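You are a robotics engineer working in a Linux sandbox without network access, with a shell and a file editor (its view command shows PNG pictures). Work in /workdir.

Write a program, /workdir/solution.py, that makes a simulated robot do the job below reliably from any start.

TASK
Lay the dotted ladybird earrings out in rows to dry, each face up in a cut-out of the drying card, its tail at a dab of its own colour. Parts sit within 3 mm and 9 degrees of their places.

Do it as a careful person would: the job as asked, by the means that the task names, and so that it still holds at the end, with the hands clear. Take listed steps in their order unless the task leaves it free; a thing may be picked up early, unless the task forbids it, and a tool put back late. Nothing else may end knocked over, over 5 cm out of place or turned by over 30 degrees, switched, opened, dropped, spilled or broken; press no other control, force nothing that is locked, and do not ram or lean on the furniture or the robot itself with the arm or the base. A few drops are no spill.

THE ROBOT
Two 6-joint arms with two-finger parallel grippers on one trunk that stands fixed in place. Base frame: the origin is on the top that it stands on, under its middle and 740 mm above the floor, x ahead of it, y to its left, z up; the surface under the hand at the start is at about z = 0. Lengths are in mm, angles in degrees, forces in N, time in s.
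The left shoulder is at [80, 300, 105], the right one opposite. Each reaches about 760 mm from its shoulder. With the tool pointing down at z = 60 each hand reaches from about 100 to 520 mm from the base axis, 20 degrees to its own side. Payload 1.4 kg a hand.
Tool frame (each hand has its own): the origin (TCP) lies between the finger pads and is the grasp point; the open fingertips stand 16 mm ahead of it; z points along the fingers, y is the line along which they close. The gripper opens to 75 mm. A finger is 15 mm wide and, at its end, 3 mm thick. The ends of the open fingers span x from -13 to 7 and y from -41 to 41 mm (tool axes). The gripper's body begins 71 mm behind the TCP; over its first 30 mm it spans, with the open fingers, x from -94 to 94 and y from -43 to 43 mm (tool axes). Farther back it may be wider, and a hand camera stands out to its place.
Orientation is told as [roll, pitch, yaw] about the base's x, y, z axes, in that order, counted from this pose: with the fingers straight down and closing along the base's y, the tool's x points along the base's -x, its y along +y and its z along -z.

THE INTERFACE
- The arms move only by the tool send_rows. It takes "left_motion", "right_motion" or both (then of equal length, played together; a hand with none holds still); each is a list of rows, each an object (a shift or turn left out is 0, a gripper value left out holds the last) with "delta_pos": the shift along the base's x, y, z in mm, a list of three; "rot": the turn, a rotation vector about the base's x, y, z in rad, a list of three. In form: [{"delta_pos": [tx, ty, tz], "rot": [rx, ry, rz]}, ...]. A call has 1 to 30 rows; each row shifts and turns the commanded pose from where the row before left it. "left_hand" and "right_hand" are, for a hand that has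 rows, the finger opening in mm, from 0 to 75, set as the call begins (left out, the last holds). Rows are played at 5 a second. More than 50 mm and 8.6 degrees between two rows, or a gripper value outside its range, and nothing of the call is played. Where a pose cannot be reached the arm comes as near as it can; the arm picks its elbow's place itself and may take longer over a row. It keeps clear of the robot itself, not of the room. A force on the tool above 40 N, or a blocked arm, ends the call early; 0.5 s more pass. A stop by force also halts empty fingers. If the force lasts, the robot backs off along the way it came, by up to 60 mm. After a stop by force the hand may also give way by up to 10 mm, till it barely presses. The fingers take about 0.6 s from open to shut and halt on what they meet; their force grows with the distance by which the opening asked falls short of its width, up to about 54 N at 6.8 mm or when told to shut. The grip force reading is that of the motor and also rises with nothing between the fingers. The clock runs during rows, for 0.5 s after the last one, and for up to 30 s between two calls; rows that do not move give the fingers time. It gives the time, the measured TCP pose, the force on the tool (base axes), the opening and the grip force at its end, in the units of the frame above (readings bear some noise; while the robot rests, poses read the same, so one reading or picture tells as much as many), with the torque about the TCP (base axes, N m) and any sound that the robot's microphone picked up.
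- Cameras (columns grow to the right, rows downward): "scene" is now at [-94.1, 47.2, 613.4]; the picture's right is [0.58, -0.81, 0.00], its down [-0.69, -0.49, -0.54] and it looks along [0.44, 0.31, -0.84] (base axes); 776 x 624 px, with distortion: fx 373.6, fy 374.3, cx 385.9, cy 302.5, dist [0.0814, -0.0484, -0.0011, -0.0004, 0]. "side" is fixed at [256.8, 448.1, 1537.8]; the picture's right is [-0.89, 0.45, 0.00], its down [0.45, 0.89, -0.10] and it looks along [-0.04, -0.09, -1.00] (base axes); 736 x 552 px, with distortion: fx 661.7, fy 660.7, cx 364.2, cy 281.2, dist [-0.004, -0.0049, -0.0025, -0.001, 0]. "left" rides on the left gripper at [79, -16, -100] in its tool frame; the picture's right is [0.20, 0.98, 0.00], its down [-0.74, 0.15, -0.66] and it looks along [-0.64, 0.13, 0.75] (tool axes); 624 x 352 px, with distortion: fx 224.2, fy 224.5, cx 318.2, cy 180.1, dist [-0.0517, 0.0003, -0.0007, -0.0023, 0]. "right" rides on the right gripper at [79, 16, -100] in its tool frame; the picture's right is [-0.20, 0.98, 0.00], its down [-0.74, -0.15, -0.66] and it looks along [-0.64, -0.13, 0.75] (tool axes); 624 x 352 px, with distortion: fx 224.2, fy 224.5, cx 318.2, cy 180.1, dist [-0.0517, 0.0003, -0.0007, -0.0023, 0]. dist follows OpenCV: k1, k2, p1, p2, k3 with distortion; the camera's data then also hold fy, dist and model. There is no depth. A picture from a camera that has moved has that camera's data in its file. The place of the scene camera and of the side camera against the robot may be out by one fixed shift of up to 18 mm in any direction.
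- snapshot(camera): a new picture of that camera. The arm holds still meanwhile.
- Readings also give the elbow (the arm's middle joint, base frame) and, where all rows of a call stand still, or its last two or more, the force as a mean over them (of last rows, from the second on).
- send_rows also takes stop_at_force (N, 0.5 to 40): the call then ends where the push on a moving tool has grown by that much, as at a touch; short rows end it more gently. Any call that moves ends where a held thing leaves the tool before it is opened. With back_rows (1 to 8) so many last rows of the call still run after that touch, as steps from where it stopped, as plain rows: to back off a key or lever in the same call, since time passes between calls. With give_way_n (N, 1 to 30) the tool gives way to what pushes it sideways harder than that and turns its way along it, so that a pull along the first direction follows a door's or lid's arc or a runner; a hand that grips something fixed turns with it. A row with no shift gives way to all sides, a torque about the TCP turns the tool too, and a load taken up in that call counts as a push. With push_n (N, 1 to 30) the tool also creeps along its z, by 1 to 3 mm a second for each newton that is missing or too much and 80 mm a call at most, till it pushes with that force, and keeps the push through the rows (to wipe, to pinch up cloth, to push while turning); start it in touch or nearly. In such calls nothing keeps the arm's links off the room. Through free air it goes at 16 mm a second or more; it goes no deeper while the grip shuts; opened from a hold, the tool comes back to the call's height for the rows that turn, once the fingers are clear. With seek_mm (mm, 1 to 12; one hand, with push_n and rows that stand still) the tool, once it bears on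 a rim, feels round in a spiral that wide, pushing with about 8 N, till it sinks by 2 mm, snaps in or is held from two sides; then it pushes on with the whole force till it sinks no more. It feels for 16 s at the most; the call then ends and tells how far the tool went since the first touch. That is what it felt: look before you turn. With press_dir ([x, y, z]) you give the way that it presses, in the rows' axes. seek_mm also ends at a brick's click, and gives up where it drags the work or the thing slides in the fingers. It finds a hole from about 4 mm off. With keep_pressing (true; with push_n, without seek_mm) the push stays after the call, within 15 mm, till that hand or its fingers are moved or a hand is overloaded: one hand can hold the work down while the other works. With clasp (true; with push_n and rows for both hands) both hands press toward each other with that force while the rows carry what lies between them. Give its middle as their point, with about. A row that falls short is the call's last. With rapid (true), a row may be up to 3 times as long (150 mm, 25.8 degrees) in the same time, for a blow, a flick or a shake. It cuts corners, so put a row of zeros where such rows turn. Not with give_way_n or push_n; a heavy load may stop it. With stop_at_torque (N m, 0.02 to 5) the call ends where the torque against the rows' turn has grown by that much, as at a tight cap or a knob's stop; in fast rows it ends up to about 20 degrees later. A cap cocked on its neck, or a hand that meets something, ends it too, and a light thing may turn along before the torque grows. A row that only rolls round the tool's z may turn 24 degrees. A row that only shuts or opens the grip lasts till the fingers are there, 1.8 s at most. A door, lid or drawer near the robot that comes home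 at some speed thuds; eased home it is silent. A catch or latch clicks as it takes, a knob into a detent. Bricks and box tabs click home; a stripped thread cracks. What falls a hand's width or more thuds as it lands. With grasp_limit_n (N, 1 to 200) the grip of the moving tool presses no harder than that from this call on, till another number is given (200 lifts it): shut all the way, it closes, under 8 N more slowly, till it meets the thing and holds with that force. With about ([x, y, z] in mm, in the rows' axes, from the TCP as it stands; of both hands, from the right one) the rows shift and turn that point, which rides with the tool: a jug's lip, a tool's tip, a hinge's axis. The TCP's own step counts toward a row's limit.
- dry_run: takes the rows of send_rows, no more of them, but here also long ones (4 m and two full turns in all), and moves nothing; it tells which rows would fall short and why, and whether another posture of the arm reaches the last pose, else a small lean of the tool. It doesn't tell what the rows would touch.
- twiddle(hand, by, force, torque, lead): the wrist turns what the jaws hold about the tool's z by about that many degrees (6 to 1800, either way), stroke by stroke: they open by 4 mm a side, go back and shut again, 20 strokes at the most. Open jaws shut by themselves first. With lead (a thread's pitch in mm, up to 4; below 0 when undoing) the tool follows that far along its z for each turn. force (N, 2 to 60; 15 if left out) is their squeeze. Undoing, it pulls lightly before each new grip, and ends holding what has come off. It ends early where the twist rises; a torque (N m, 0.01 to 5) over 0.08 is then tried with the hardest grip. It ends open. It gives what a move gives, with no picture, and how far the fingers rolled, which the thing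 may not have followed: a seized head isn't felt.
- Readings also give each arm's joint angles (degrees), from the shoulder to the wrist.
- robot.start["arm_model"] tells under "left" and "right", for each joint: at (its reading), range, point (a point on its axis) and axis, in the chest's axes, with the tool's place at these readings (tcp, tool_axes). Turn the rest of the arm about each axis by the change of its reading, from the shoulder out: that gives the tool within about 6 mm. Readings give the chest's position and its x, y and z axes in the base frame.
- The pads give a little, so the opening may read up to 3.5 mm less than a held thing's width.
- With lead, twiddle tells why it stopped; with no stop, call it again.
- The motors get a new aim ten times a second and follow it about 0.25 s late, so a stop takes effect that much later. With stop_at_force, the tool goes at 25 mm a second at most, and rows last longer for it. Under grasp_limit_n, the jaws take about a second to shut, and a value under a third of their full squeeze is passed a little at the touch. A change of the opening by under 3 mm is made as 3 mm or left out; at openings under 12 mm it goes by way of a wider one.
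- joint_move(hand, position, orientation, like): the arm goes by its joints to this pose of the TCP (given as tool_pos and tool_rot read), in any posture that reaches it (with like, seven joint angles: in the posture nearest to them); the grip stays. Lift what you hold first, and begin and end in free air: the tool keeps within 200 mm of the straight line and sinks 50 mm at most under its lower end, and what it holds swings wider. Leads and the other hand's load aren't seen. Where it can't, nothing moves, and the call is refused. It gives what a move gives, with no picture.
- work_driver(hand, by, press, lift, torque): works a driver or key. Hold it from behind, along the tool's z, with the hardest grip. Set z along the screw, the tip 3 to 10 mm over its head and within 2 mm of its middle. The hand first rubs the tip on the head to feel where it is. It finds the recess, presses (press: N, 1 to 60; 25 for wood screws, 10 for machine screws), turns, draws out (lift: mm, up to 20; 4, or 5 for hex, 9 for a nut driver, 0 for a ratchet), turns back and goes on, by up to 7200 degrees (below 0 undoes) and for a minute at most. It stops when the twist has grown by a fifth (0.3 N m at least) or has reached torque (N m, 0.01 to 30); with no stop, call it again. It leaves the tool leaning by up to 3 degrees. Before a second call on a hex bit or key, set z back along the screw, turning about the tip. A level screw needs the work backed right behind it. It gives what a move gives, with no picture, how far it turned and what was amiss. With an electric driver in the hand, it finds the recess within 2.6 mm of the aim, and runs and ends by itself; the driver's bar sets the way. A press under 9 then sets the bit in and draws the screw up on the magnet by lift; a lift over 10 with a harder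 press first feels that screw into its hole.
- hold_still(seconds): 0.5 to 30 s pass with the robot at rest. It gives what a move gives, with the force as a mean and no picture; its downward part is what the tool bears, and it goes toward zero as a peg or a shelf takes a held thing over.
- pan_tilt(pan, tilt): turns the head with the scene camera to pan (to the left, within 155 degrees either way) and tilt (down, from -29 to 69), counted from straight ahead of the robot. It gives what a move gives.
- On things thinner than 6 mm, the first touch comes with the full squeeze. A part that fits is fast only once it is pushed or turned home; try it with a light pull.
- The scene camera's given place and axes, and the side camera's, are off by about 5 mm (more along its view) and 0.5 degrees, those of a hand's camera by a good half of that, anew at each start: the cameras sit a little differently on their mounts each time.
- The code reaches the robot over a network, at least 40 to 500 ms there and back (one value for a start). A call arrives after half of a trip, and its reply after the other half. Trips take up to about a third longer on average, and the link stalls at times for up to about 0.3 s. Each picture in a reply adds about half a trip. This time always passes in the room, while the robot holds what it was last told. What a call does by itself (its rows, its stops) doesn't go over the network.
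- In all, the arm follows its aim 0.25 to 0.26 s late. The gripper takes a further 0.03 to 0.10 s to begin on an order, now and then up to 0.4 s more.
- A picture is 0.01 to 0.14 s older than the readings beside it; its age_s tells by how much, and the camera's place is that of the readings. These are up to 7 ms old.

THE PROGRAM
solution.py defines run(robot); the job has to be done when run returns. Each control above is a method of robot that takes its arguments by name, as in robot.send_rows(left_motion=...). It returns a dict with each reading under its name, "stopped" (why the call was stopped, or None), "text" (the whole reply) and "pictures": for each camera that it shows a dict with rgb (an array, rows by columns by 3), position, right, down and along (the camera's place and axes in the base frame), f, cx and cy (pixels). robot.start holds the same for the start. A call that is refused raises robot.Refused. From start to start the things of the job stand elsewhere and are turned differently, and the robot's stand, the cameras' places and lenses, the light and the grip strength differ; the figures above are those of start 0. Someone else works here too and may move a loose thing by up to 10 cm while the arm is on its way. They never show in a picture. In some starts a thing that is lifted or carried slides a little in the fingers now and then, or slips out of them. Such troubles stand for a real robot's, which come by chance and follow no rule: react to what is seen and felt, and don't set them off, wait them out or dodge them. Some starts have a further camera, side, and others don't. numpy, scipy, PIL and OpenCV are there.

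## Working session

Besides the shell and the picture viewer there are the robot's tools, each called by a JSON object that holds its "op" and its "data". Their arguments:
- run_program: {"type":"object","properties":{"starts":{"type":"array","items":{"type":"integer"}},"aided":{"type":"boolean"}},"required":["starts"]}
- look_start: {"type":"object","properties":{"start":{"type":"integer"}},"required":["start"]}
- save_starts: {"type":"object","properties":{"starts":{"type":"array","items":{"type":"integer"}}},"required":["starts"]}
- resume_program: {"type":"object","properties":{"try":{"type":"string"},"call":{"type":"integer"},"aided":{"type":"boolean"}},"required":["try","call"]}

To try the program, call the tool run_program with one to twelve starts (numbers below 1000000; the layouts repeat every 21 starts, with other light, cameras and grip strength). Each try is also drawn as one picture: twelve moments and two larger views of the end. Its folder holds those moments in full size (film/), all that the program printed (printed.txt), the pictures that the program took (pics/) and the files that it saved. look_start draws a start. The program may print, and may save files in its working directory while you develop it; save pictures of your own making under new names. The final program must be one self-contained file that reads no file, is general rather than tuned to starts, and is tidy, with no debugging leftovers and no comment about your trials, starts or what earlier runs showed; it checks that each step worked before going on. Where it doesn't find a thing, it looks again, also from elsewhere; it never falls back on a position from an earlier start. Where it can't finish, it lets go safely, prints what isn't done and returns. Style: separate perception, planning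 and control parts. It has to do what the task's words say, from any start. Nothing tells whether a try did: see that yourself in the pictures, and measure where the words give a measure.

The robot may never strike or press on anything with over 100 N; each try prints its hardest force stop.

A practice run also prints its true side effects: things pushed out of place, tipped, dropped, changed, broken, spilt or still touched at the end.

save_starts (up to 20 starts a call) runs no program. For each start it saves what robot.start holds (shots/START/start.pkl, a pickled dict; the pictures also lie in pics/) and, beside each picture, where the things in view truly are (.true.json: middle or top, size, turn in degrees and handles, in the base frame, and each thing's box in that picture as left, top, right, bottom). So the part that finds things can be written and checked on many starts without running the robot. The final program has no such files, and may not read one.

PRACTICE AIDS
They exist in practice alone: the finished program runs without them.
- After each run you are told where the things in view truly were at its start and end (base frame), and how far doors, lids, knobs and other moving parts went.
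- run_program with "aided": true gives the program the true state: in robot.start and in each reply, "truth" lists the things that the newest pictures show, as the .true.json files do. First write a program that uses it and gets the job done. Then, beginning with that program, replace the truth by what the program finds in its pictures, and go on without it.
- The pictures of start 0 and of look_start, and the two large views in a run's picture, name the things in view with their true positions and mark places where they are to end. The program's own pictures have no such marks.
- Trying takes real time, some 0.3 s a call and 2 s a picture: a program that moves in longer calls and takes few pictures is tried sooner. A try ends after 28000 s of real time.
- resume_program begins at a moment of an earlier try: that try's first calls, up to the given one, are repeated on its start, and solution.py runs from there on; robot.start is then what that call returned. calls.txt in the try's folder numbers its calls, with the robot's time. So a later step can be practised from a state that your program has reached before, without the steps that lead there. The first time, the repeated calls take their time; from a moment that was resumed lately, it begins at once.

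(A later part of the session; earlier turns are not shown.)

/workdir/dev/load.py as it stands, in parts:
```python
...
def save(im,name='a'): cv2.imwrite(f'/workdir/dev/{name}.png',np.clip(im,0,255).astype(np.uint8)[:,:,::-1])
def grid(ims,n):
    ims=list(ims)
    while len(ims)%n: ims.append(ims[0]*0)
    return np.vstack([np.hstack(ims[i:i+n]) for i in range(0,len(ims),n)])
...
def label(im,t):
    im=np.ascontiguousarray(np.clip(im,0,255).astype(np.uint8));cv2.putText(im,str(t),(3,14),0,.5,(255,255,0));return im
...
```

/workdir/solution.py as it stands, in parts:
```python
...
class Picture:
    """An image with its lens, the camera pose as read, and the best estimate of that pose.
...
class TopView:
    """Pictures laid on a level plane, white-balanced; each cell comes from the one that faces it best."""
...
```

{"op": "run_program", "data": {"starts": [182,224,245,201,202,204,205,206,207,208,209]}}

```text
start 182: the program ran to its end; ended at 923 s after 607 calls; force stops 0; side effects: none; picture: runs/036_start182/film.png
truly, at the start (base frame, mm): drying card middle [270.0, 351.0, 6.0], turned -90.0 degrees; red ladybird earring middle [275.0, 141.0, 5.0], turned -153.0 degrees; red ladybird earring middle [24.0, 157.0, 5.0], turned -141.0 degrees; yellow ladybird earring middle [198.0, 769.0, 5.0], turned -142.0 degrees; yellow ladybird earring middle [145.0, 623.0, 5.0], turned 153.0 degrees; green ladybird earring middle [104.0, 176.0, 5.0], turned 79.0 degrees; green ladybird earring middle [293.0, 696.0, 5.0], turned -106.0 degrees; white ladybird earring middle [449.0, 129.0, 5.0], turned -68.0 degrees; white ladybird earring middle [510.0, 705.0, 5.0], turned -70.0 degrees; green ladybird earring middle [413.0, 21.0,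 5.0], turned -118.0 degrees; green ladybird earring middle [68.0, 476.0, 5.0], turned -144.0 degrees; white ladybird earring middle [446.0, 84.0, 5.0], turned -94.0 degrees; white ladybird earring middle [231.0, 565.0, 5.0], turned -156.0 degrees; red ladybird earring middle [281.0, 43.0, 5.0], turned 154.0 degrees; red ladybird earring middle [358.0, 156.0, 5.0], turned -123.0 degrees; yellow ladybird earring middle [378.0, 599.0, 5.0], turned -148.0 degrees
truly, at the end (base frame, mm): drying card middle [270.0, 351.0, 6.0], turned -90.0 degrees; red ladybird earring middle [240.0, 334.0, 13.0], turned -90.0 degrees; red ladybird earring middle [240.0, 298.0, 13.0], turned -90.0 degrees; yellow ladybird earring middle [318.0, 406.0, 13.0], turned -90.0 degrees; yellow ladybird earring middle [239.0, 261.0, 13.0], turned -90.0 degrees; green ladybird earring middle [241.0, 478.0, 13.0], turned -91.0 degrees; green ladybird earring middle [317.0, 333.0, 13.0], turned -90.0 degrees; white ladybird earring middle [318.0, 261.0, 13.0], turned -89.0 degrees; white ladybird earring middle [240.0, 369.0, 13.0], turned -91.0 degrees; green ladybird earring middle [317.0, 297.0, 13.0], turned -90.0 degrees; green ladybird earring middle [240.0, 442.0, 13.0], turned -91.0 degrees; white ladybird earring middle [316.0, 225.0, 13.0], turned -90.0 degrees; white ladybird earring middle [240.0, 405.0, 13.0], turned -90.0 degrees; red ladybird earring middle [317.0, 477.0, 13.0], turned -89.0 degrees; red ladybird earring middle [317.0, 441.0, 13.0], turned -91.0 degrees; yellow ladybird earring middle [317.0, 369.0, 13.0], turned -90.0 degrees
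All earrings lie in their cut-outs.

start 224: the program ran to its end; ended at 1074 s after 634 calls; force stops 0; side effects: none; picture: runs/036_start224/film.png
truly, at the start (base frame, mm): drying card middle [270.0, 351.0, 6.0], turned -90.0 degrees; red ladybird earring middle [275.0, 141.0, 5.0], turned -153.0 degrees; red ladybird earring middle [24.0, 157.0, 5.0], turned -141.0 degrees; yellow ladybird earring middle [198.0, 769.0, 5.0], turned -142.0 degrees; yellow ladybird earring middle [145.0, 623.0, 5.0], turned 153.0 degrees; green ladybird earring middle [104.0, 176.0, 5.0], turned 79.0 degrees; green ladybird earring middle [293.0, 696.0, 5.0], turned -106.0 degrees; white ladybird earring middle [449.0, 129.0, 5.0], turned -68.0 degrees; white ladybird earring middle [510.0, 705.0, 5.0], turned -70.0 degrees; green ladybird earring middle [413.0, 21.0, 5.0], turned -118.0 degrees; green ladybird earring middle [68.0, 476.0, 5.0], turned -144.0 degrees; white ladybird earring middle [446.0, 84.0, 5.0], turned -94.0 degrees; white ladybird earring middle [231.0, 565.0, 5.0], turned -156.0 degrees; red ladybird earring middle [281.0, 43.0, 5.0], turned 154.0 degrees; red ladybird earring middle [358.0, 156.0, 5.0], turned -123.0 degrees; yellow ladybird earring middle [378.0, 599.0, 5.0], turned -148.0 degrees
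truly, at the end (base frame, mm): drying card middle [270.0, 351.0, 6.0], turned -90.0 degrees; red ladybird earring middle [240.0, 334.0, 13.0], turned -90.0 degrees; red ladybird earring middle [240.0, 298.0, 13.0], turned -90.0 degrees; yellow ladybird earring middle [318.0, 405.0, 13.0], turned -90.0 degrees; yellow ladybird earring middle [239.0, 262.0, 13.0], turned -90.0 degrees; green ladybird earring middle [240.0, 478.0, 13.0], turned -91.0 degrees; green ladybird earring middle [318.0, 334.0, 13.0], turned -90.0 degrees; white ladybird earring middle [317.0, 261.0, 13.0], turned -91.0 degrees; white ladybird earring middle [240.0, 370.0, 13.0], turned -90.0 degrees; green ladybird earring middle [317.0, 297.0, 13.0], turned -90.0 degrees; green ladybird earring middle [240.0, 442.0, 13.0], turned -90.0 degrees; white ladybird earring middle [317.0, 225.0, 13.0], turned -90.0 degrees; white ladybird earring middle [240.0, 405.0, 13.0], turned -90.0 degrees; red ladybird earring middle [318.0, 478.0, 13.0], turned -89.0 degrees; red ladybird earring middle [319.0, 441.0, 13.0], turned -90.0 degrees; yellow ladybird earring middle [318.0, 369.0, 13.0], turned -90.0 degrees
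All earrings lie in their cut-outs.

start 245: the program ran to its end; ended at 1187 s after 615 calls; force stops 0; side effects: none; picture: runs/036_start245/film.png
truly, at the start (base frame, mm): drying card middle [270.0, 351.0, 6.0], turned -90.0 degrees; red ladybird earring middle [275.0, 141.0, 5.0], turned -153.0 degrees; red ladybird earring middle [24.0, 157.0, 5.0], turned -141.0 degrees; yellow ladybird earring middle [198.0, 769.0, 5.0], turned -142.0 degrees; yellow ladybird earring middle [145.0, 623.0, 5.0], turned 153.0 degrees; green ladybird earring middle [104.0, 176.0, 5.0], turned 79.0 degrees; green ladybird earring middle [293.0, 696.0, 5.0], turned -106.0 degrees; white ladybird earring middle [449.0, 129.0, 5.0], turned -68.0 degrees; white ladybird earring middle [510.0, 705.0, 5.0], turned -70.0 degrees; green ladybird earring middle [413.0, 21.0, 5.0], turned -118.0 degrees; green ladybird earring middle [68.0, 476.0, 5.0], turned -144.0 degrees; white ladybird earring middle [446.0, 84.0, 5.0], turned -94.0 degrees; white ladybird earring middle [231.0, 565.0, 5.0], turned -156.0 degrees; red ladybird earring middle [281.0, 43.0, 5.0], turned 154.0 degrees; red ladybird earring middle [358.0, 156.0, 5.0], turned -123.0 degrees; yellow ladybird earring middle [378.0, 599.0, 5.0], turned -148.0 degrees
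truly, at the end (base frame, mm): drying card middle [270.0, 351.0, 6.0], turned -90.0 degrees; red ladybird earring middle [239.0, 297.0, 13.0], turned -90.0 degrees; red ladybird earring middle [240.0, 334.0, 13.0], turned -91.0 degrees; yellow ladybird earring middle [318.0, 406.0, 13.0], turned -90.0 degrees; yellow ladybird earring middle [239.0, 262.0, 13.0], turned -90.0 degrees; green ladybird earring middle [240.0, 478.0, 13.0], turned -91.0 degrees; green ladybird earring middle [317.0, 297.0, 13.0], turned -90.0 degrees; white ladybird earring middle [239.0, 369.0, 13.0], turned -91.0 degrees; white ladybird earring middle [318.0, 260.0, 13.0], turned -89.0 degrees; green ladybird earring middle [318.0, 333.0, 13.0], turned -90.0 degrees; green ladybird earring middle [240.0, 442.0, 13.0], turned -90.0 degrees; white ladybird earring middle [317.0, 225.0, 13.0], turned -89.0 degrees; white ladybird earring middle [240.0, 405.0, 13.0], turned -90.0 degrees; red ladybird earring middle [319.0, 477.0, 13.0], turned -90.0 degrees; red ladybird earring middle [318.0, 441.0, 13.0], turned -91.0 degrees; yellow ladybird earring middle [318.0, 368.0, 13.0], turned -90.0 degrees
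All earrings lie in their cut-outs.

start 201: the program ran to its end; ended at 1184 s after 696 calls; force stops 0; side effects: none; picture: runs/036_start201/film.png
truly, at the start (base frame, mm): drying card middle [234.0, 198.0, 6.0], turned -90.0 degrees; red ladybird earring middle [157.0, -47.0, 5.0], turned 103.0 degrees; red ladybird earring middle [43.0, -139.0, 5.0], turned -165.0 degrees; yellow ladybird earring middle [280.0, 561.0, 5.0], turned -1.0 degrees; yellow ladybird earring middle [103.0, 424.0, 5.0], turned 81.0 degrees; green ladybird earring middle [-38.0, 142.0, 5.0], turned -141.0 degrees; green ladybird earring middle [120.0, 542.0, 5.0], turned -95.0 degrees; white ladybird earring middle [365.0, 52.0, 5.0], turned -56.0 degrees; white ladybird earring middle [460.0, 484.0, 5.0], turned -111.0 degrees; green ladybird earring middle [365.0, -118.0, 5.0], turned -108.0 degrees; green ladybird earring middle [-53.0, 415.0, 5.0], turned -51.0 degrees; white ladybird earring middle [249.0, -74.0, 5.0], turned -115.0 degrees; white ladybird earring middle [325.0, 448.0, 5.0], turned -72.0 degrees; red ladybird earring middle [252.0, -123.0, 5.0], turned -84.0 degrees; red ladybird earring middle [235.0, -18.0, 5.0], turned -127.0 degrees; yellow ladybird earring middle [363.0, 387.0, 5.0], turned -102.0 degrees
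truly, at the end (base frame, mm): drying card middle [234.0, 198.0, 6.0], turned -90.0 degrees; red ladybird earring middle [203.0, 144.0, 13.0], turned -90.0 degrees; red ladybird earring middle [282.0, 288.0, 13.0], turned -89.0 degrees; yellow ladybird earring middle [203.0, 108.0, 13.0], turned -90.0 degrees; yellow ladybird earring middle [203.0, 73.0, 13.0], turned -90.0 degrees; green ladybird earring middle [281.0, 180.0, 13.0], turned -90.0 degrees; green ladybird earring middle [205.0, 288.0, 13.0], turned -90.0 degrees; white ladybird earring middle [281.0, 71.0, 13.0], turned -90.0 degrees; white ladybird earring middle [204.0, 252.0, 13.0], turned -90.0 degrees; green ladybird earring middle [205.0, 324.0, 13.0], turned -90.0 degrees; green ladybird earring middle [282.0, 143.0, 13.0], turned -90.0 degrees; white ladybird earring middle [281.0, 108.0, 13.0], turned -90.0 degrees; white ladybird earring middle [204.0, 216.0, 13.0], turned -90.0 degrees; red ladybird earring middle [282.0, 323.0, 13.0], turned -91.0 degrees; red ladybird earring middle [204.0, 180.0, 13.0], turned -90.0 degrees; yellow ladybird earring middle [281.0, 252.0, 13.0], turned -89.0 degrees
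All earrings lie in their cut-outs.

start 202: the program ran to its end; ended at 1185 s after 741 calls; force stops 0; side effects: none; picture: runs/036_start202/film.png
truly, at the start (base frame, mm): drying card middle [247.0, 361.0, 6.0], turned -89.0 degrees; red ladybird earring middle [157.0, 130.0, 5.0], turned -138.0 degrees; red ladybird earring middle [242.0, 89.0, 5.0], turned 56.0 degrees; yellow ladybird earring middle [339.0, 678.0, 5.0], turned -135.0 degrees; yellow ladybird earring middle [111.0, 607.0, 5.0], turned 133.0 degrees; green ladybird earring middle [88.0, 86.0, 5.0], turned 86.0 degrees; green ladybird earring middle [241.0, 627.0, 5.0], turned -100.0 degrees; white ladybird earring middle [324.0, 114.0, 5.0], turned 1.0 degrees; white ladybird earring middle [439.0, 630.0, 5.0], turned -52.0 degrees; green ladybird earring middle [475.0, 45.0, 5.0], turned -163.0 degrees; green ladybird earring middle [189.0, 577.0, 5.0], turned -172.0 degrees; white ladybird earring middle [399.0, 38.0, 5.0], turned -106.0 degrees; white ladybird earring middle [369.0, 569.0, 5.0], turned -63.0 degrees; red ladybird earring middle [278.0, 11.0, 5.0], turned 76.0 degrees; red ladybird earring middle [406.0, 196.0, 5.0], turned 73.0 degrees; yellow ladybird earring middle [396.0, 408.0, 5.0], turned -101.0 degrees
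truly, at the end (base frame, mm): drying card middle [247.0, 361.0, 6.0], turned -89.0 degrees; red ladybird earring middle [294.0, 452.0, 13.0], turned -89.0 degrees; red ladybird earring middle [293.0, 488.0, 13.0], turned -88.0 degrees; yellow ladybird earring middle [220.0, 271.0, 13.0], turned -89.0 degrees; yellow ladybird earring middle [220.0, 234.0, 13.0], turned -89.0 degrees; green ladybird earring middle [297.0, 308.0, 13.0], turned -89.0 degrees; green ladybird earring middle [296.0, 343.0, 13.0], turned -89.0 degrees; white ladybird earring middle [298.0, 271.0, 13.0], turned -89.0 degrees; white ladybird earring middle [217.0, 378.0, 13.0], turned -89.0 degrees; green ladybird earring middle [216.0, 450.0, 13.0], turned -89.0 degrees; green ladybird earring middle [214.0, 486.0, 13.0], turned -89.0 degrees; white ladybird earring middle [217.0, 414.0, 13.0], turned -89.0 degrees; white ladybird earring middle [299.0, 235.0, 13.0], turned -89.0 degrees; red ladybird earring middle [218.0, 342.0, 13.0], turned -89.0 degrees; red ladybird earring middle [219.0, 306.0, 13.0], turned -88.0 degrees; yellow ladybird earring middle [296.0, 380.0, 13.0], turned -89.0 degrees
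All earrings lie in their cut-outs.

start 204: the program ran to its end; ended at 1574 s after 880 calls; force stops 0; side effects: none; picture: runs/036_start204/film.png
truly, at the start (base frame, mm): drying card middle [261.0, -48.0, 6.0], turned -90.0 degrees; red ladybird earring middle [395.0, -128.0, 5.0], turned -111.0 degrees; red ladybird earring middle [258.0, -254.0, 5.0], turned -127.0 degrees; yellow ladybird earring middle [340.0, 256.0, 5.0], turned -130.0 degrees; yellow ladybird earring middle [169.0, 320.0, 5.0], turned -61.0 degrees; green ladybird earring middle [156.0, -342.0, 5.0], turned -75.0 degrees; green ladybird earring middle [293.0, 331.0, 5.0], turned 150.0 degrees; white ladybird earring middle [412.0, -201.0, 5.0], turned -8.0 degrees; white ladybird earring middle [445.0, 325.0, 5.0], turned 137.0 degrees; green ladybird earring middle [347.0, -317.0, 5.0], turned -6.0 degrees; green ladybird earring middle [141.0, 76.0, 5.0], turned -156.0 degrees; white ladybird earring middle [402.0, -337.0, 5.0], turned -106.0 degrees; white ladybird earring middle [385.0, 207.0, 5.0], turned -89.0 degrees; red ladybird earring middle [238.0, -339.0, 5.0], turned -70.0 degrees; red ladybird earring middle [345.0, -260.0, 5.0], turned -121.0 degrees; yellow ladybird earring middle [445.0, 93.0, 5.0], turned -174.0 degrees
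truly, at the end (base frame, mm): drying card middle [261.0, -48.0, 6.0], turned -90.0 degrees; red ladybird earring middle [310.0, 78.0, 13.0], turned -90.0 degrees; red ladybird earring middle [230.0, -65.0, 13.0], turned -91.0 degrees; yellow ladybird earring middle [309.0, -30.0, 13.0], turned -90.0 degrees; yellow ladybird earring middle [309.0, 6.0, 13.0], turned -91.0 degrees; green ladybird earring middle [309.0, -66.0, 13.0], turned -90.0 degrees; green ladybird earring middle [232.0, 43.0, 13.0], turned -90.0 degrees; white ladybird earring middle [230.0, 8.0, 13.0], turned -90.0 degrees; white ladybird earring middle [308.0, -138.0, 13.0], turned -90.0 degrees; green ladybird earring middle [308.0, -102.0, 13.0], turned -90.0 degrees; green ladybird earring middle [231.0, 79.0, 13.0], turned -90.0 degrees; white ladybird earring middle [308.0, -174.0, 13.0], turned -91.0 degrees; white ladybird earring middle [231.0, -29.0, 13.0], turned -89.0 degrees; red ladybird earring middle [230.0, -101.0, 13.0], turned -90.0 degrees; red ladybird earring middle [310.0, 43.0, 13.0], turned -92.0 degrees; yellow ladybird earring middle [229.0, -137.0, 13.0], turned -90.0 degrees
All earrings lie in their cut-outs.

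start 205: the program ran to its end; ended at 1255 s after 757 calls; force stops 0; side effects: none; picture: runs/036_start205/film.png
truly, at the start (base frame, mm): drying card middle [297.0, -28.0, 6.0], turned -91.0 degrees; red ladybird earring middle [155.0, -121.0, 5.0], turned -93.0 degrees; red ladybird earring middle [226.0, -305.0, 5.0], turned -148.0 degrees; yellow ladybird earring middle [342.0, 305.0, 5.0], turned 108.0 degrees; yellow ladybird earring middle [218.0, 232.0, 5.0], turned 24.0 degrees; green ladybird earring middle [86.0, -141.0, 5.0], turned 47.0 degrees; green ladybird earring middle [342.0, 251.0, 5.0], turned -76.0 degrees; white ladybird earring middle [442.0, -202.0, 5.0], turned 127.0 degrees; white ladybird earring middle [480.0, 316.0, 5.0], turned -41.0 degrees; green ladybird earring middle [377.0, -317.0, 5.0], turned -148.0 degrees; green ladybird earring middle [134.0, 6.0, 5.0], turned -93.0 degrees; white ladybird earring middle [496.0, -303.0, 5.0], turned 94.0 degrees; white ladybird earring middle [367.0, 167.0, 5.0], turned -46.0 degrees; red ladybird earring middle [215.0, -361.0, 5.0], turned -67.0 degrees; red ladybird earring middle [373.0, -241.0, 5.0], turned -103.0 degrees; yellow ladybird earring middle [432.0, 160.0, 5.0], turned -151.0 degrees
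truly, at the end (base frame, mm): drying card middle [297.0, -28.0, 6.0], turned -91.0 degrees; red ladybird earring middle [347.0, 61.0, 13.0], turned -91.0 degrees; red ladybird earring middle [267.0, -45.0, 13.0], turned -91.0 degrees; yellow ladybird earring middle [346.0, -11.0, 13.0], turned -91.0 degrees; yellow ladybird earring middle [264.0, -117.0, 13.0], turned -91.0 degrees; green ladybird earring middle [345.0, -83.0, 13.0], turned -90.0 degrees; green ladybird earring middle [269.0, 98.0, 13.0], turned -90.0 degrees; white ladybird earring middle [268.0, -9.0, 13.0], turned -92.0 degrees; white ladybird earring middle [342.0, -155.0, 13.0], turned -91.0 degrees; green ladybird earring middle [344.0, -47.0, 13.0], turned -92.0 degrees; green ladybird earring middle [268.0, 62.0, 13.0], turned -91.0 degrees; white ladybird earring middle [268.0, 26.0, 13.0], turned -92.0 degrees; white ladybird earring middle [343.0, -119.0, 13.0], turned -91.0 degrees; red ladybird earring middle [267.0, -82.0, 13.0], turned -91.0 degrees; red ladybird earring middle [347.0, 97.0, 13.0], turned -92.0 degrees; yellow ladybird earring middle [346.0, 24.0, 13.0], turned -91.0 degrees
All earrings lie in their cut-outs.

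start 206: the program ran to its end; ended at 2834 s after 1391 calls; force stops 0; side effects: none; picture: runs/036_start206/film.png
truly, at the start (base frame, mm): drying card middle [215.0, 235.0, 6.0], turned 86.0 degrees; red ladybird earring middle [250.0, 4.0, 5.0], turned -22.0 degrees; red ladybird earring middle [166.0, -68.0, 5.0], turned -129.0 degrees; yellow ladybird earring middle [403.0, 553.0, 5.0], turned 30.0 degrees; yellow ladybird earring middle [305.0, 624.0, 5.0], turned 49.0 degrees; green ladybird earring middle [35.0, 89.0, 5.0], turned 28.0 degrees; green ladybird earring middle [292.0, 551.0, 5.0], turned -7.0 degrees; white ladybird earring middle [507.0, 25.0, 5.0], turned -72.0 degrees; white ladybird earring middle [363.0, 635.0, 5.0], turned 179.0 degrees; green ladybird earring middle [449.0, -40.0, 5.0], turned 153.0 degrees; green ladybird earring middle [99.0, 465.0, 5.0], turned -70.0 degrees; white ladybird earring middle [342.0, -41.0, 5.0], turned 151.0 degrees; white ladybird earring middle [368.0, 390.0, 5.0], turned -162.0 degrees; red ladybird earring middle [278.0, -99.0, 5.0], turned 103.0 degrees; red ladybird earring middle [347.0, 85.0, 5.0], turned -170.0 degrees; yellow ladybird earring middle [388.0, 487.0, 5.0], turned -108.0 degrees
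truly, at the end (base frame, mm): drying card middle [215.0, 235.0, 6.0], turned 86.0 degrees; red ladybird earring middle [161.0, 148.0, 13.0], turned 85.0 degrees; red ladybird earring middle [249.0, 287.0, 13.0], turned 86.0 degrees; yellow ladybird earring middle [254.0, 359.0, 13.0], turned 85.0 degrees; yellow ladybird earring middle [167.0, 220.0, 13.0], turned 86.0 degrees; green ladybird earring middle [237.0, 107.0, 13.0], turned 86.0 degrees; green ladybird earring middle [171.0, 292.0, 13.0], turned 86.0 degrees; white ladybird earring middle [174.0, 328.0, 13.0], turned 86.0 degrees; white ladybird earring middle [176.0, 364.0, 13.0], turned 86.0 degrees; green ladybird earring middle [169.0, 256.0, 13.0], turned 86.0 degrees; green ladybird earring middle [239.0, 143.0, 13.0], turned 86.0 degrees; white ladybird earring middle [242.0, 179.0, 13.0], turned 85.0 degrees; white ladybird earring middle [244.0, 215.0, 13.0], turned 86.0 degrees; red ladybird earring middle [247.0, 251.0, 13.0], turned 86.0 degrees; red ladybird earring middle [158.0, 112.0, 13.0], turned 87.0 degrees; yellow ladybird earring middle [252.0, 322.0, 13.0], turned 86.0 degrees
All earrings lie in their cut-outs.

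start 207: the program ran to its end; ended at 1279 s after 801 calls; force stops 0; side effects: none; picture: runs/036_start207/film.png
truly, at the start (base frame, mm): drying card middle [332.0, -28.0, 6.0], turned -87.0 degrees; red ladybird earring middle [275.0, -233.0, 5.0], turned 90.0 degrees; red ladybird earring middle [224.0, -278.0, 5.0], turned 127.0 degrees; yellow ladybird earring middle [329.0, 283.0, 5.0], turned 29.0 degrees; yellow ladybird earring middle [225.0, 233.0, 5.0], turned -168.0 degrees; green ladybird earring middle [175.0, -204.0, 5.0], turned -167.0 degrees; green ladybird earring middle [326.0, 227.0, 5.0], turned -95.0 degrees; white ladybird earring middle [422.0, -231.0, 5.0], turned -56.0 degrees; white ladybird earring middle [439.0, 288.0, 5.0], turned -142.0 degrees; green ladybird earring middle [444.0, -372.0, 5.0], turned 67.0 degrees; green ladybird earring middle [112.0, 105.0, 5.0], turned 4.0 degrees; white ladybird earring middle [414.0, -280.0, 5.0], turned -87.0 degrees; white ladybird earring middle [390.0, 167.0, 5.0], turned 77.0 degrees; red ladybird earring middle [378.0, -346.0, 5.0], turned -69.0 degrees; red ladybird earring middle [346.0, -240.0, 5.0], turned 86.0 degrees; yellow ladybird earring middle [465.0, 223.0, 5.0], turned 29.0 degrees
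truly, at the end (base frame, mm): drying card middle [332.0, -28.0, 6.0], turned -87.0 degrees; red ladybird earring middle [305.0, -82.0, 13.0], turned -88.0 degrees; red ladybird earring middle [302.0, -47.0, 13.0], turned -87.0 degrees; yellow ladybird earring middle [306.0, -119.0, 13.0], turned -87.0 degrees; yellow ladybird earring middle [377.0, 29.0, 13.0], turned -87.0 degrees; green ladybird earring middle [383.0, -79.0, 13.0], turned -87.0 degrees; green ladybird earring middle [296.0, 97.0, 13.0], turned -87.0 degrees; white ladybird earring middle [385.0, -151.0, 13.0], turned -88.0 degrees; white ladybird earring middle [384.0, -115.0, 13.0], turned -88.0 degrees; green ladybird earring middle [381.0, -43.0, 13.0], turned -88.0 degrees; green ladybird earring middle [297.0, 61.0, 13.0], turned -88.0 degrees; white ladybird earring middle [300.0, -11.0, 13.0], turned -88.0 degrees; white ladybird earring middle [299.0, 25.0, 13.0], turned -87.0 degrees; red ladybird earring middle [374.0, 100.0, 13.0], turned -87.0 degrees; red ladybird earring middle [375.0, 65.0, 13.0], turned -88.0 degrees; yellow ladybird earring middle [379.0, -8.0, 13.0], turned -87.0 degrees
All earrings lie in their cut-outs.

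start 208: the program ran to its end; ended at 1484 s after 846 calls; force stops 0; side effects: none; picture: runs/036_start208/film.png
truly, at the start (base frame, mm): drying card middle [241.0, -42.0, 6.0], turned -101.0 degrees; red ladybird earring middle [265.0, -275.0, 5.0], turned -141.0 degrees; red ladybird earring middle [134.0, -337.0, 5.0], turned -93.0 degrees; yellow ladybird earring middle [264.0, 365.0, 5.0], turned 34.0 degrees; yellow ladybird earring middle [182.0, 266.0, 5.0], turned 83.0 degrees; green ladybird earring middle [52.0, -145.0, 5.0], turned 122.0 degrees; green ladybird earring middle [306.0, 290.0, 5.0], turned -103.0 degrees; white ladybird earring middle [423.0, -232.0, 5.0], turned -1.0 degrees; white ladybird earring middle [388.0, 280.0, 5.0], turned 126.0 degrees; green ladybird earring middle [496.0, -282.0, 5.0], turned 37.0 degrees; green ladybird earring middle [78.0, 52.0, 5.0], turned -146.0 degrees; white ladybird earring middle [355.0, -324.0, 5.0], turned 103.0 degrees; white ladybird earring middle [405.0, 125.0, 5.0], turned -78.0 degrees; red ladybird earring middle [278.0, -348.0, 5.0], turned -162.0 degrees; red ladybird earring middle [368.0, -254.0, 5.0], turned -69.0 degrees; yellow ladybird earring middle [378.0, 178.0, 5.0], turned -119.0 degrees
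truly, at the end (base frame, mm): drying card middle [241.0, -42.0, 6.0], turned -101.0 degrees; red ladybird earring middle [201.0, -90.0, 13.0], turned -102.0 degrees; red ladybird earring middle [311.0, 73.0, 13.0], turned -99.0 degrees; yellow ladybird earring middle [291.0, -34.0, 13.0], turned -101.0 degrees; yellow ladybird earring middle [194.0, -125.0, 13.0], turned -102.0 degrees; green ladybird earring middle [285.0, -69.0, 13.0], turned -101.0 degrees; green ladybird earring middle [235.0, 87.0, 13.0], turned -100.0 degrees; white ladybird earring middle [265.0, -175.0, 13.0], turned -100.0 degrees; white ladybird earring middle [221.0, 16.0, 13.0], turned -101.0 degrees; green ladybird earring middle [228.0, 52.0, 13.0], turned -101.0 degrees; green ladybird earring middle [278.0, -104.0, 13.0], turned -100.0 degrees; white ladybird earring middle [215.0, -19.0, 13.0], turned -101.0 degrees; white ladybird earring middle [272.0, -139.0, 13.0], turned -100.0 degrees; red ladybird earring middle [207.0, -54.0, 13.0], turned -101.0 degrees; red ladybird earring middle [305.0, 37.0, 13.0], turned -103.0 degrees; yellow ladybird earring middle [299.0, 2.0, 13.0], turned -100.0 degrees
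All earrings lie in their cut-outs.

start 209: the program ran to its end; ended at 1286 s after 706 calls; force stops 0; side effects: none; picture: runs/036_start209/film.png
truly, at the start (base frame, mm): drying card middle [239.0, -47.0, 6.0], turned 137.0 degrees; red ladybird earring middle [272.0, -282.0, 5.0], turned -129.0 degrees; red ladybird earring middle [179.0, -313.0, 5.0], turned -8.0 degrees; yellow ladybird earring middle [477.0, 189.0, 5.0], turned -91.0 degrees; yellow ladybird earring middle [53.0, 160.0, 5.0], turned -125.0 degrees; green ladybird earring middle [207.0, -249.0, 5.0], turned -127.0 degrees; green ladybird earring middle [230.0, 313.0, 5.0], turned -68.0 degrees; white ladybird earring middle [408.0, -269.0, 5.0], turned -56.0 degrees; white ladybird earring middle [395.0, 356.0, 5.0], turned 80.0 degrees; green ladybird earring middle [411.0, -314.0, 5.0], turned 87.0 degrees; green ladybird earring middle [208.0, 187.0, 5.0], turned 162.0 degrees; white ladybird earring middle [439.0, -368.0, 5.0], turned 9.0 degrees; white ladybird earring middle [379.0, 247.0, 5.0], turned -124.0 degrees; red ladybird earring middle [279.0, -343.0, 5.0], turned 154.0 degrees; red ladybird earring middle [335.0, -272.0, 5.0], turned -139.0 degrees; yellow ladybird earring middle [292.0, 240.0, 5.0], turned -76.0 degrees
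truly, at the end (base frame, mm): drying card middle [239.0, -47.0, 6.0], turned 137.0 degrees; red ladybird earring middle [297.0, -169.0, 13.0], turned 137.0 degrees; red ladybird earring middle [271.0, -144.0, 13.0], turned 137.0 degrees; yellow ladybird earring middle [245.0, -119.0, 13.0], turned 136.0 degrees; yellow ladybird earring middle [168.0, 61.0, 13.0], turned 137.0 degrees; green ladybird earring middle [325.0, -87.0, 13.0], turned 137.0 degrees; green ladybird earring middle [167.0, -45.0, 13.0], turned 137.0 degrees; white ladybird earring middle [140.0, -20.0, 13.0], turned 137.0 degrees; white ladybird earring middle [299.0, -62.0, 13.0], turned 137.0 degrees; green ladybird earring middle [351.0, -113.0, 13.0], turned 137.0 degrees; green ladybird earring middle [193.0, -70.0, 13.0], turned 136.0 degrees; white ladybird earring middle [114.0, 5.0, 13.0], turned 137.0 degrees; white ladybird earring middle [273.0, -38.0, 13.0], turned 137.0 degrees; red ladybird earring middle [246.0, -13.0, 13.0], turned 137.0 degrees; red ladybird earring middle [220.0, 12.0, 13.0], turned 137.0 degrees; yellow ladybird earring middle [194.0, 37.0, 13.0], turned 136.0 degrees
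All earrings lie in their cut-outs.
```

```bash
cd /workdir; cmp solution.py runs/036_start206/solution.py && echo same; ls runs/036_start206/film; ls runs/036_start206/pics/ | grep "scene.png" | sort -n | tr '\n' ' '; cat > dev/surveys.py <<'E'
import sys, json
exec(open('/workdir/dev/load.py').read())
d=sys.argv[1]
fs=sorted(glob.glob(f'/workdir/runs/{d}/pics/*_scene.png'),key=lambda f:int(f.split('/')[-1].split('_')[0]))[1:]
T=[]
for k in range(0,len(fs),3):
    ps=[]
    for f in fs[k:k+3]:
        data=json.load(open(f[:-4]+'.json'));data['rgb']=cv2.imread(f)[:,:,::-1];p=Picture(data);p.neutral=np.full(3,200.);ps.append(p)
    top=TopView(ps,(260.,float(sys.argv[2])),(300.,470.),1.8,5.)
    T.append(label(np.transpose(top.rgb,(1,0,2))[::-1,::-1]*255,fs[k].split('/')[-1]))
save(grid(T,3))
E
python3 dev/surveys.py 036_start206 250
```

```text
same
00_0s.png
01_123s.png
02_499s.png
03_908s.png
04_1167s.png
05_1510s.png
06_1869s.png
07_2136s.png
08_2256s.png
09_2528s.png
10_2664s.png
11_2834s.png
000_scene.png 014_scene.png 016_scene.png 018_scene.png 073_scene.png 075_scene.png 077_scene.png 190_scene.png 192_scene.png 194_scene.png 210_scene.png 212_scene.png 214_scene.png 476_scene.png 478_scene.png 480_scene.png 524_scene.png 526_scene.png 528_scene.png 564_scene.png 566_scene.png 568_scene.png 721_scene.png 723_scene.png 725_scene.png 800_scene.png 802_scene.png 804_scene.png 1051_scene.png 1053_scene.png 1055_scene.png 1101_scene.png 1103_scene.png 1105_scene.png 1133_scene.png 1135_scene.png 1137_scene.png 1304_scene.png 1306_scene.png 1308_scene.png 1367_scene.png 1369_scene.png 1371_scene.png 
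```

View /workdir/dev/a.png

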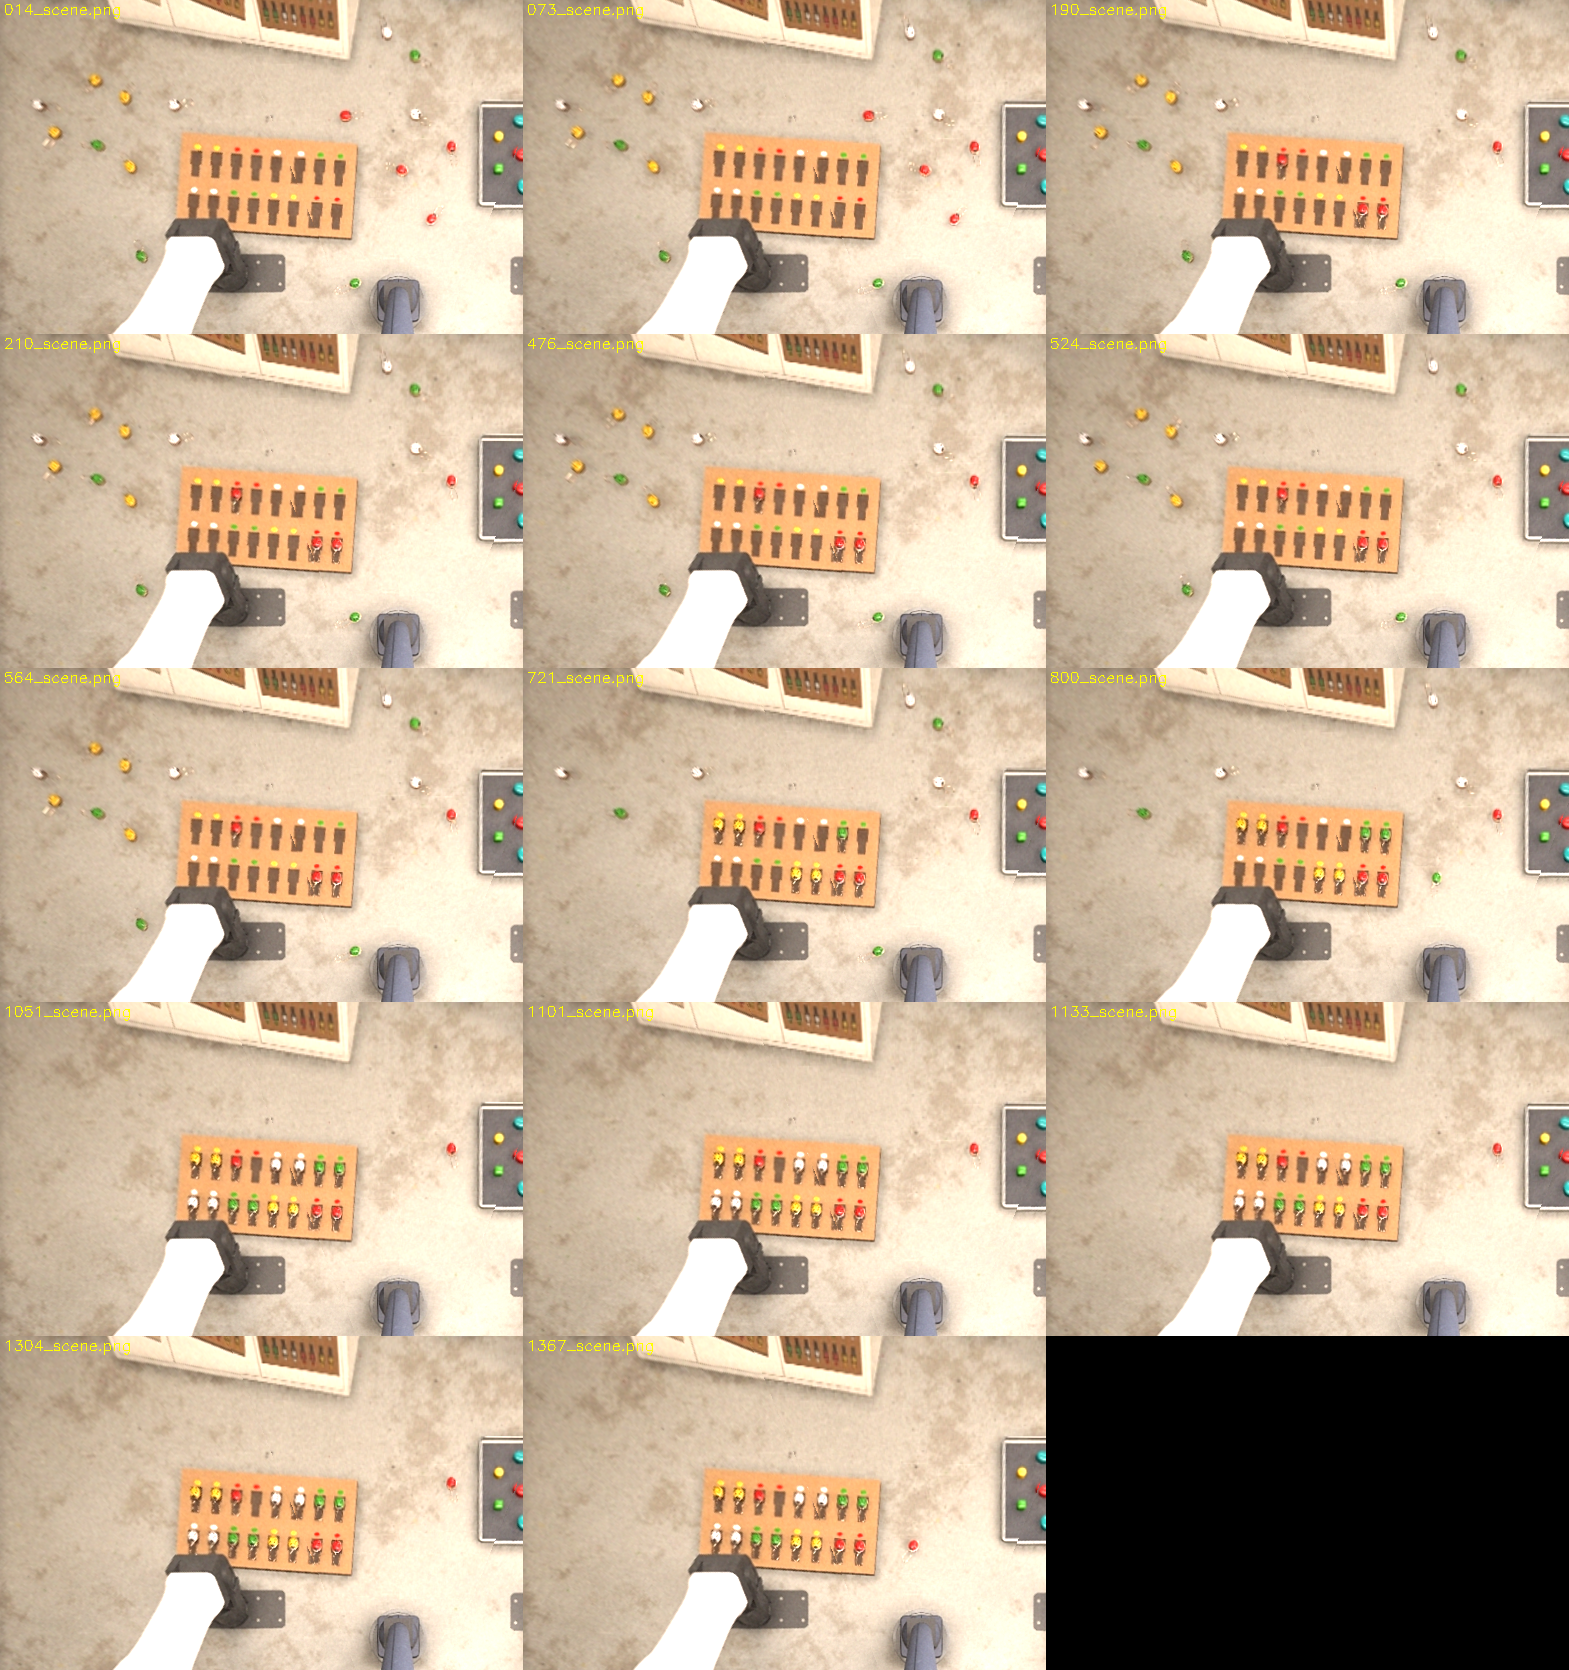

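```bash
cd /workdir; wc -l solution.py; md5sum solution.py; ls; ls dev; ls runs 2>/dev/null | tail -15; cat dev/ends.py; cat dev/follow.py
```

```text
2228 solution.py
c65cb60b0f27bae5282d2b72c8952c63  solution.py
__pycache__
dev
pics
runs
shots
solution.py
src
start0
a.png
after.pkl
before.pkl
build.sh
cal_005_start15.pkl
cal_006_start15.pkl
caps.pkl
dry.pkl
dry2.pkl
e1.py
e10.py
e11.py
e12.py
e13.py
e14.py
e15.py
e16.py
e2.pkl
e2.py
e20.py
e21.py
e22.py
e23.py
e3.py
e30.py
e31.py
e4.py
e5.py
e6.py
e7.py
e8.py
e9.py
ed.py
ends.py
ends2.py
ends3.py
exp_head.py
f1.py
f2.py
fing.pkl
fingfit.pkl
follow.py
h1.py
h10.py
h11.py
h12.py
h2.py
h3.py
h4.py
h5.py
h6.py
h7.py
h8.py
h9.py
handsdf.npy
k1.py
k10.py
k11.py
k12.py
k13.py
k14.py
k15.py
k16.py
k17.py
k18.py
k19.py
k2.py
k20.py
k21.py
k22.py
k3.py
k4.py
k5.py
k6.py
k7.py
k8.py
k9.py
lib0.py
lint.py
load.py
m0.png
m1.png
m1.py
m2.png
m2.py
m3.png
mkset.py
mont.py
n1.py
n10.py
n11.py
n2.py
n3.py
n4.py
n5.py
n6.py
n7.py
n8.py
n9.pkl
n9.py
old
only_steep.py
p1.py
p10.py
p2.py
p3.py
p4.py
p5.py
p6.py
p7.py
p8.py
p9.py
poses.pkl
pulses.pkl
q1.py
q2.py
q3.py
q4.py
q5.py
r1.py
r2.py
r3.py
replay.py
res.pkl
round.pkl
s1.py
s10.py
s11.py
s12.py
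s13.py
s14.py
s2.py
s3.py
s4.py
s5.py
s6.py
seats2.pkl
seatset.pkl
seatviews.pkl
sets
shape.pkl
sighta.pkl
sightb.pkl
steep.py
steep2.py
steep3.py
summ.py
surveys.py
t.sh
t1.py
t10.py
t11.py
t12.py
t2.py
t3.py
t4.py
t5.py
t6.py
t7.py
t8.py
t9.py
trace.py
true_008.pkl
true_009.pkl
u1.py
u10.py
u11.py
u12.py
u13.py
u14.py
u15.py
u2.py
u3.py
u4.py
u5.py
u6.py
u7.py
u8.py
u9.py
v1.py
v2.py
v3.py
v4.py
v5.py
v6.py
v7.py
v8.py
views.pkl
x1.py
x2.py
x3.py
x4.py
x5.py
x6.py
x7.py
x8.py
x_common.py
z182.py
035_start161
035_start182
035_start30
035_start9
036_start182
036_start201
036_start202
036_start204
036_start205
036_start206
036_start207
036_start208
036_start209
036_start224
036_start245
import sys, glob, cv2, numpy as np
run=sys.argv[1]; starts=[int(s) for s in sys.argv[2:]]
tiles=[]
for s in starts:
    d=f'runs/{run}_start{s}'
    im=cv2.imread(sorted(glob.glob(d+'/film/11_*'))[0])
    b,g,r=[im[...,k].astype('f') for k in range(3)]
    m=((r-b)/(r+b+1)>0.25)&(r>70)&(g>b)
    m=cv2.morphologyEx(m.astype('u1'),cv2.MORPH_CLOSE,np.ones((9,9),'u1'))
    n,lab,st,c=cv2.connectedComponentsWithStats(m)
    # the card: brown patch with most strongly green and red spots
    gr=(g>1.25*r)&(g>1.4*b)
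    k=max(range(1,n),key=lambda i:(gr&(cv2.dilate((lab==i).astype('u1'),np.ones((7,7),'u1'))>0)).sum()*(st[i,4]>1500))
    ys,xs=np.nonzero(lab==k);(cx,cy),(w,h),a=cv2.minAreaRect(np.c_[xs,ys].astype('f'))
    if w<h:w,h,a=h,w,a+90
    z=500/(w+14);M=cv2.getRotationMatrix2D((cx,cy),a,z);M[:,2]+=(260-cx,130-cy)
    t=cv2.warpAffine(im,M,(520,260),flags=cv2.INTER_CUBIC);cv2.putText(t,str(s),(3,16),0,.6,(0,255,255),2);tiles.append(t)
cv2.imwrite('dev/a.png',np.vstack([np.hstack(tiles[i:i+3]) for i in range(0,len(tiles),3)]))
import sys, json
exec(open('/workdir/dev/load.py').read())
d=sys.argv[1]; P=np.array([[float(v) for v in sys.argv[2].split(',')]]); half=float(sys.argv[3]); lo,hi=[int(v) for v in sys.argv[4].split('-')]; cams=sys.argv[5].split(',')
fs=sorted(glob.glob(f'/workdir/runs/{d}/pics/*.png'),key=lambda f:int(f.split('/')[-1].split('_')[0]))
T=[]
for f in fs:
    n,cam=f.split('/')[-1][:-4].split('_'); n=int(n)
    if cam not in cams or not lo<=n<=hi: continue
    data=json.load(open(f[:-4]+'.json'));data['rgb']=cv2.imread(f)[:,:,::-1];p=Picture(data)
    c=apply(inverse(p.pose),P);uv=p.pixels(c)
    if not p.inside(uv,5)[0] or (cam!='scene' and np.linalg.norm(c)>330): continue
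    if cam=='scene':
        if abs(uv[0,0]-388)>250: continue
        r=half*p.focal[0]/c[0,2];k=160/r;M=np.array([[k,0,160-k*uv[0,0]],[0,k,120-k*uv[0,1]]]);im=cv2.warpAffine(p.rgb,M,(320,240),flags=cv2.INTER_CUBIC)
    else: im=cv2.resize(p.rgb,(400,226),interpolation=cv2.INTER_AREA)
    T.append(label(im,n))
print(len(T)); save(grid(T[:28],5 if cams==['scene'] else 4))
```

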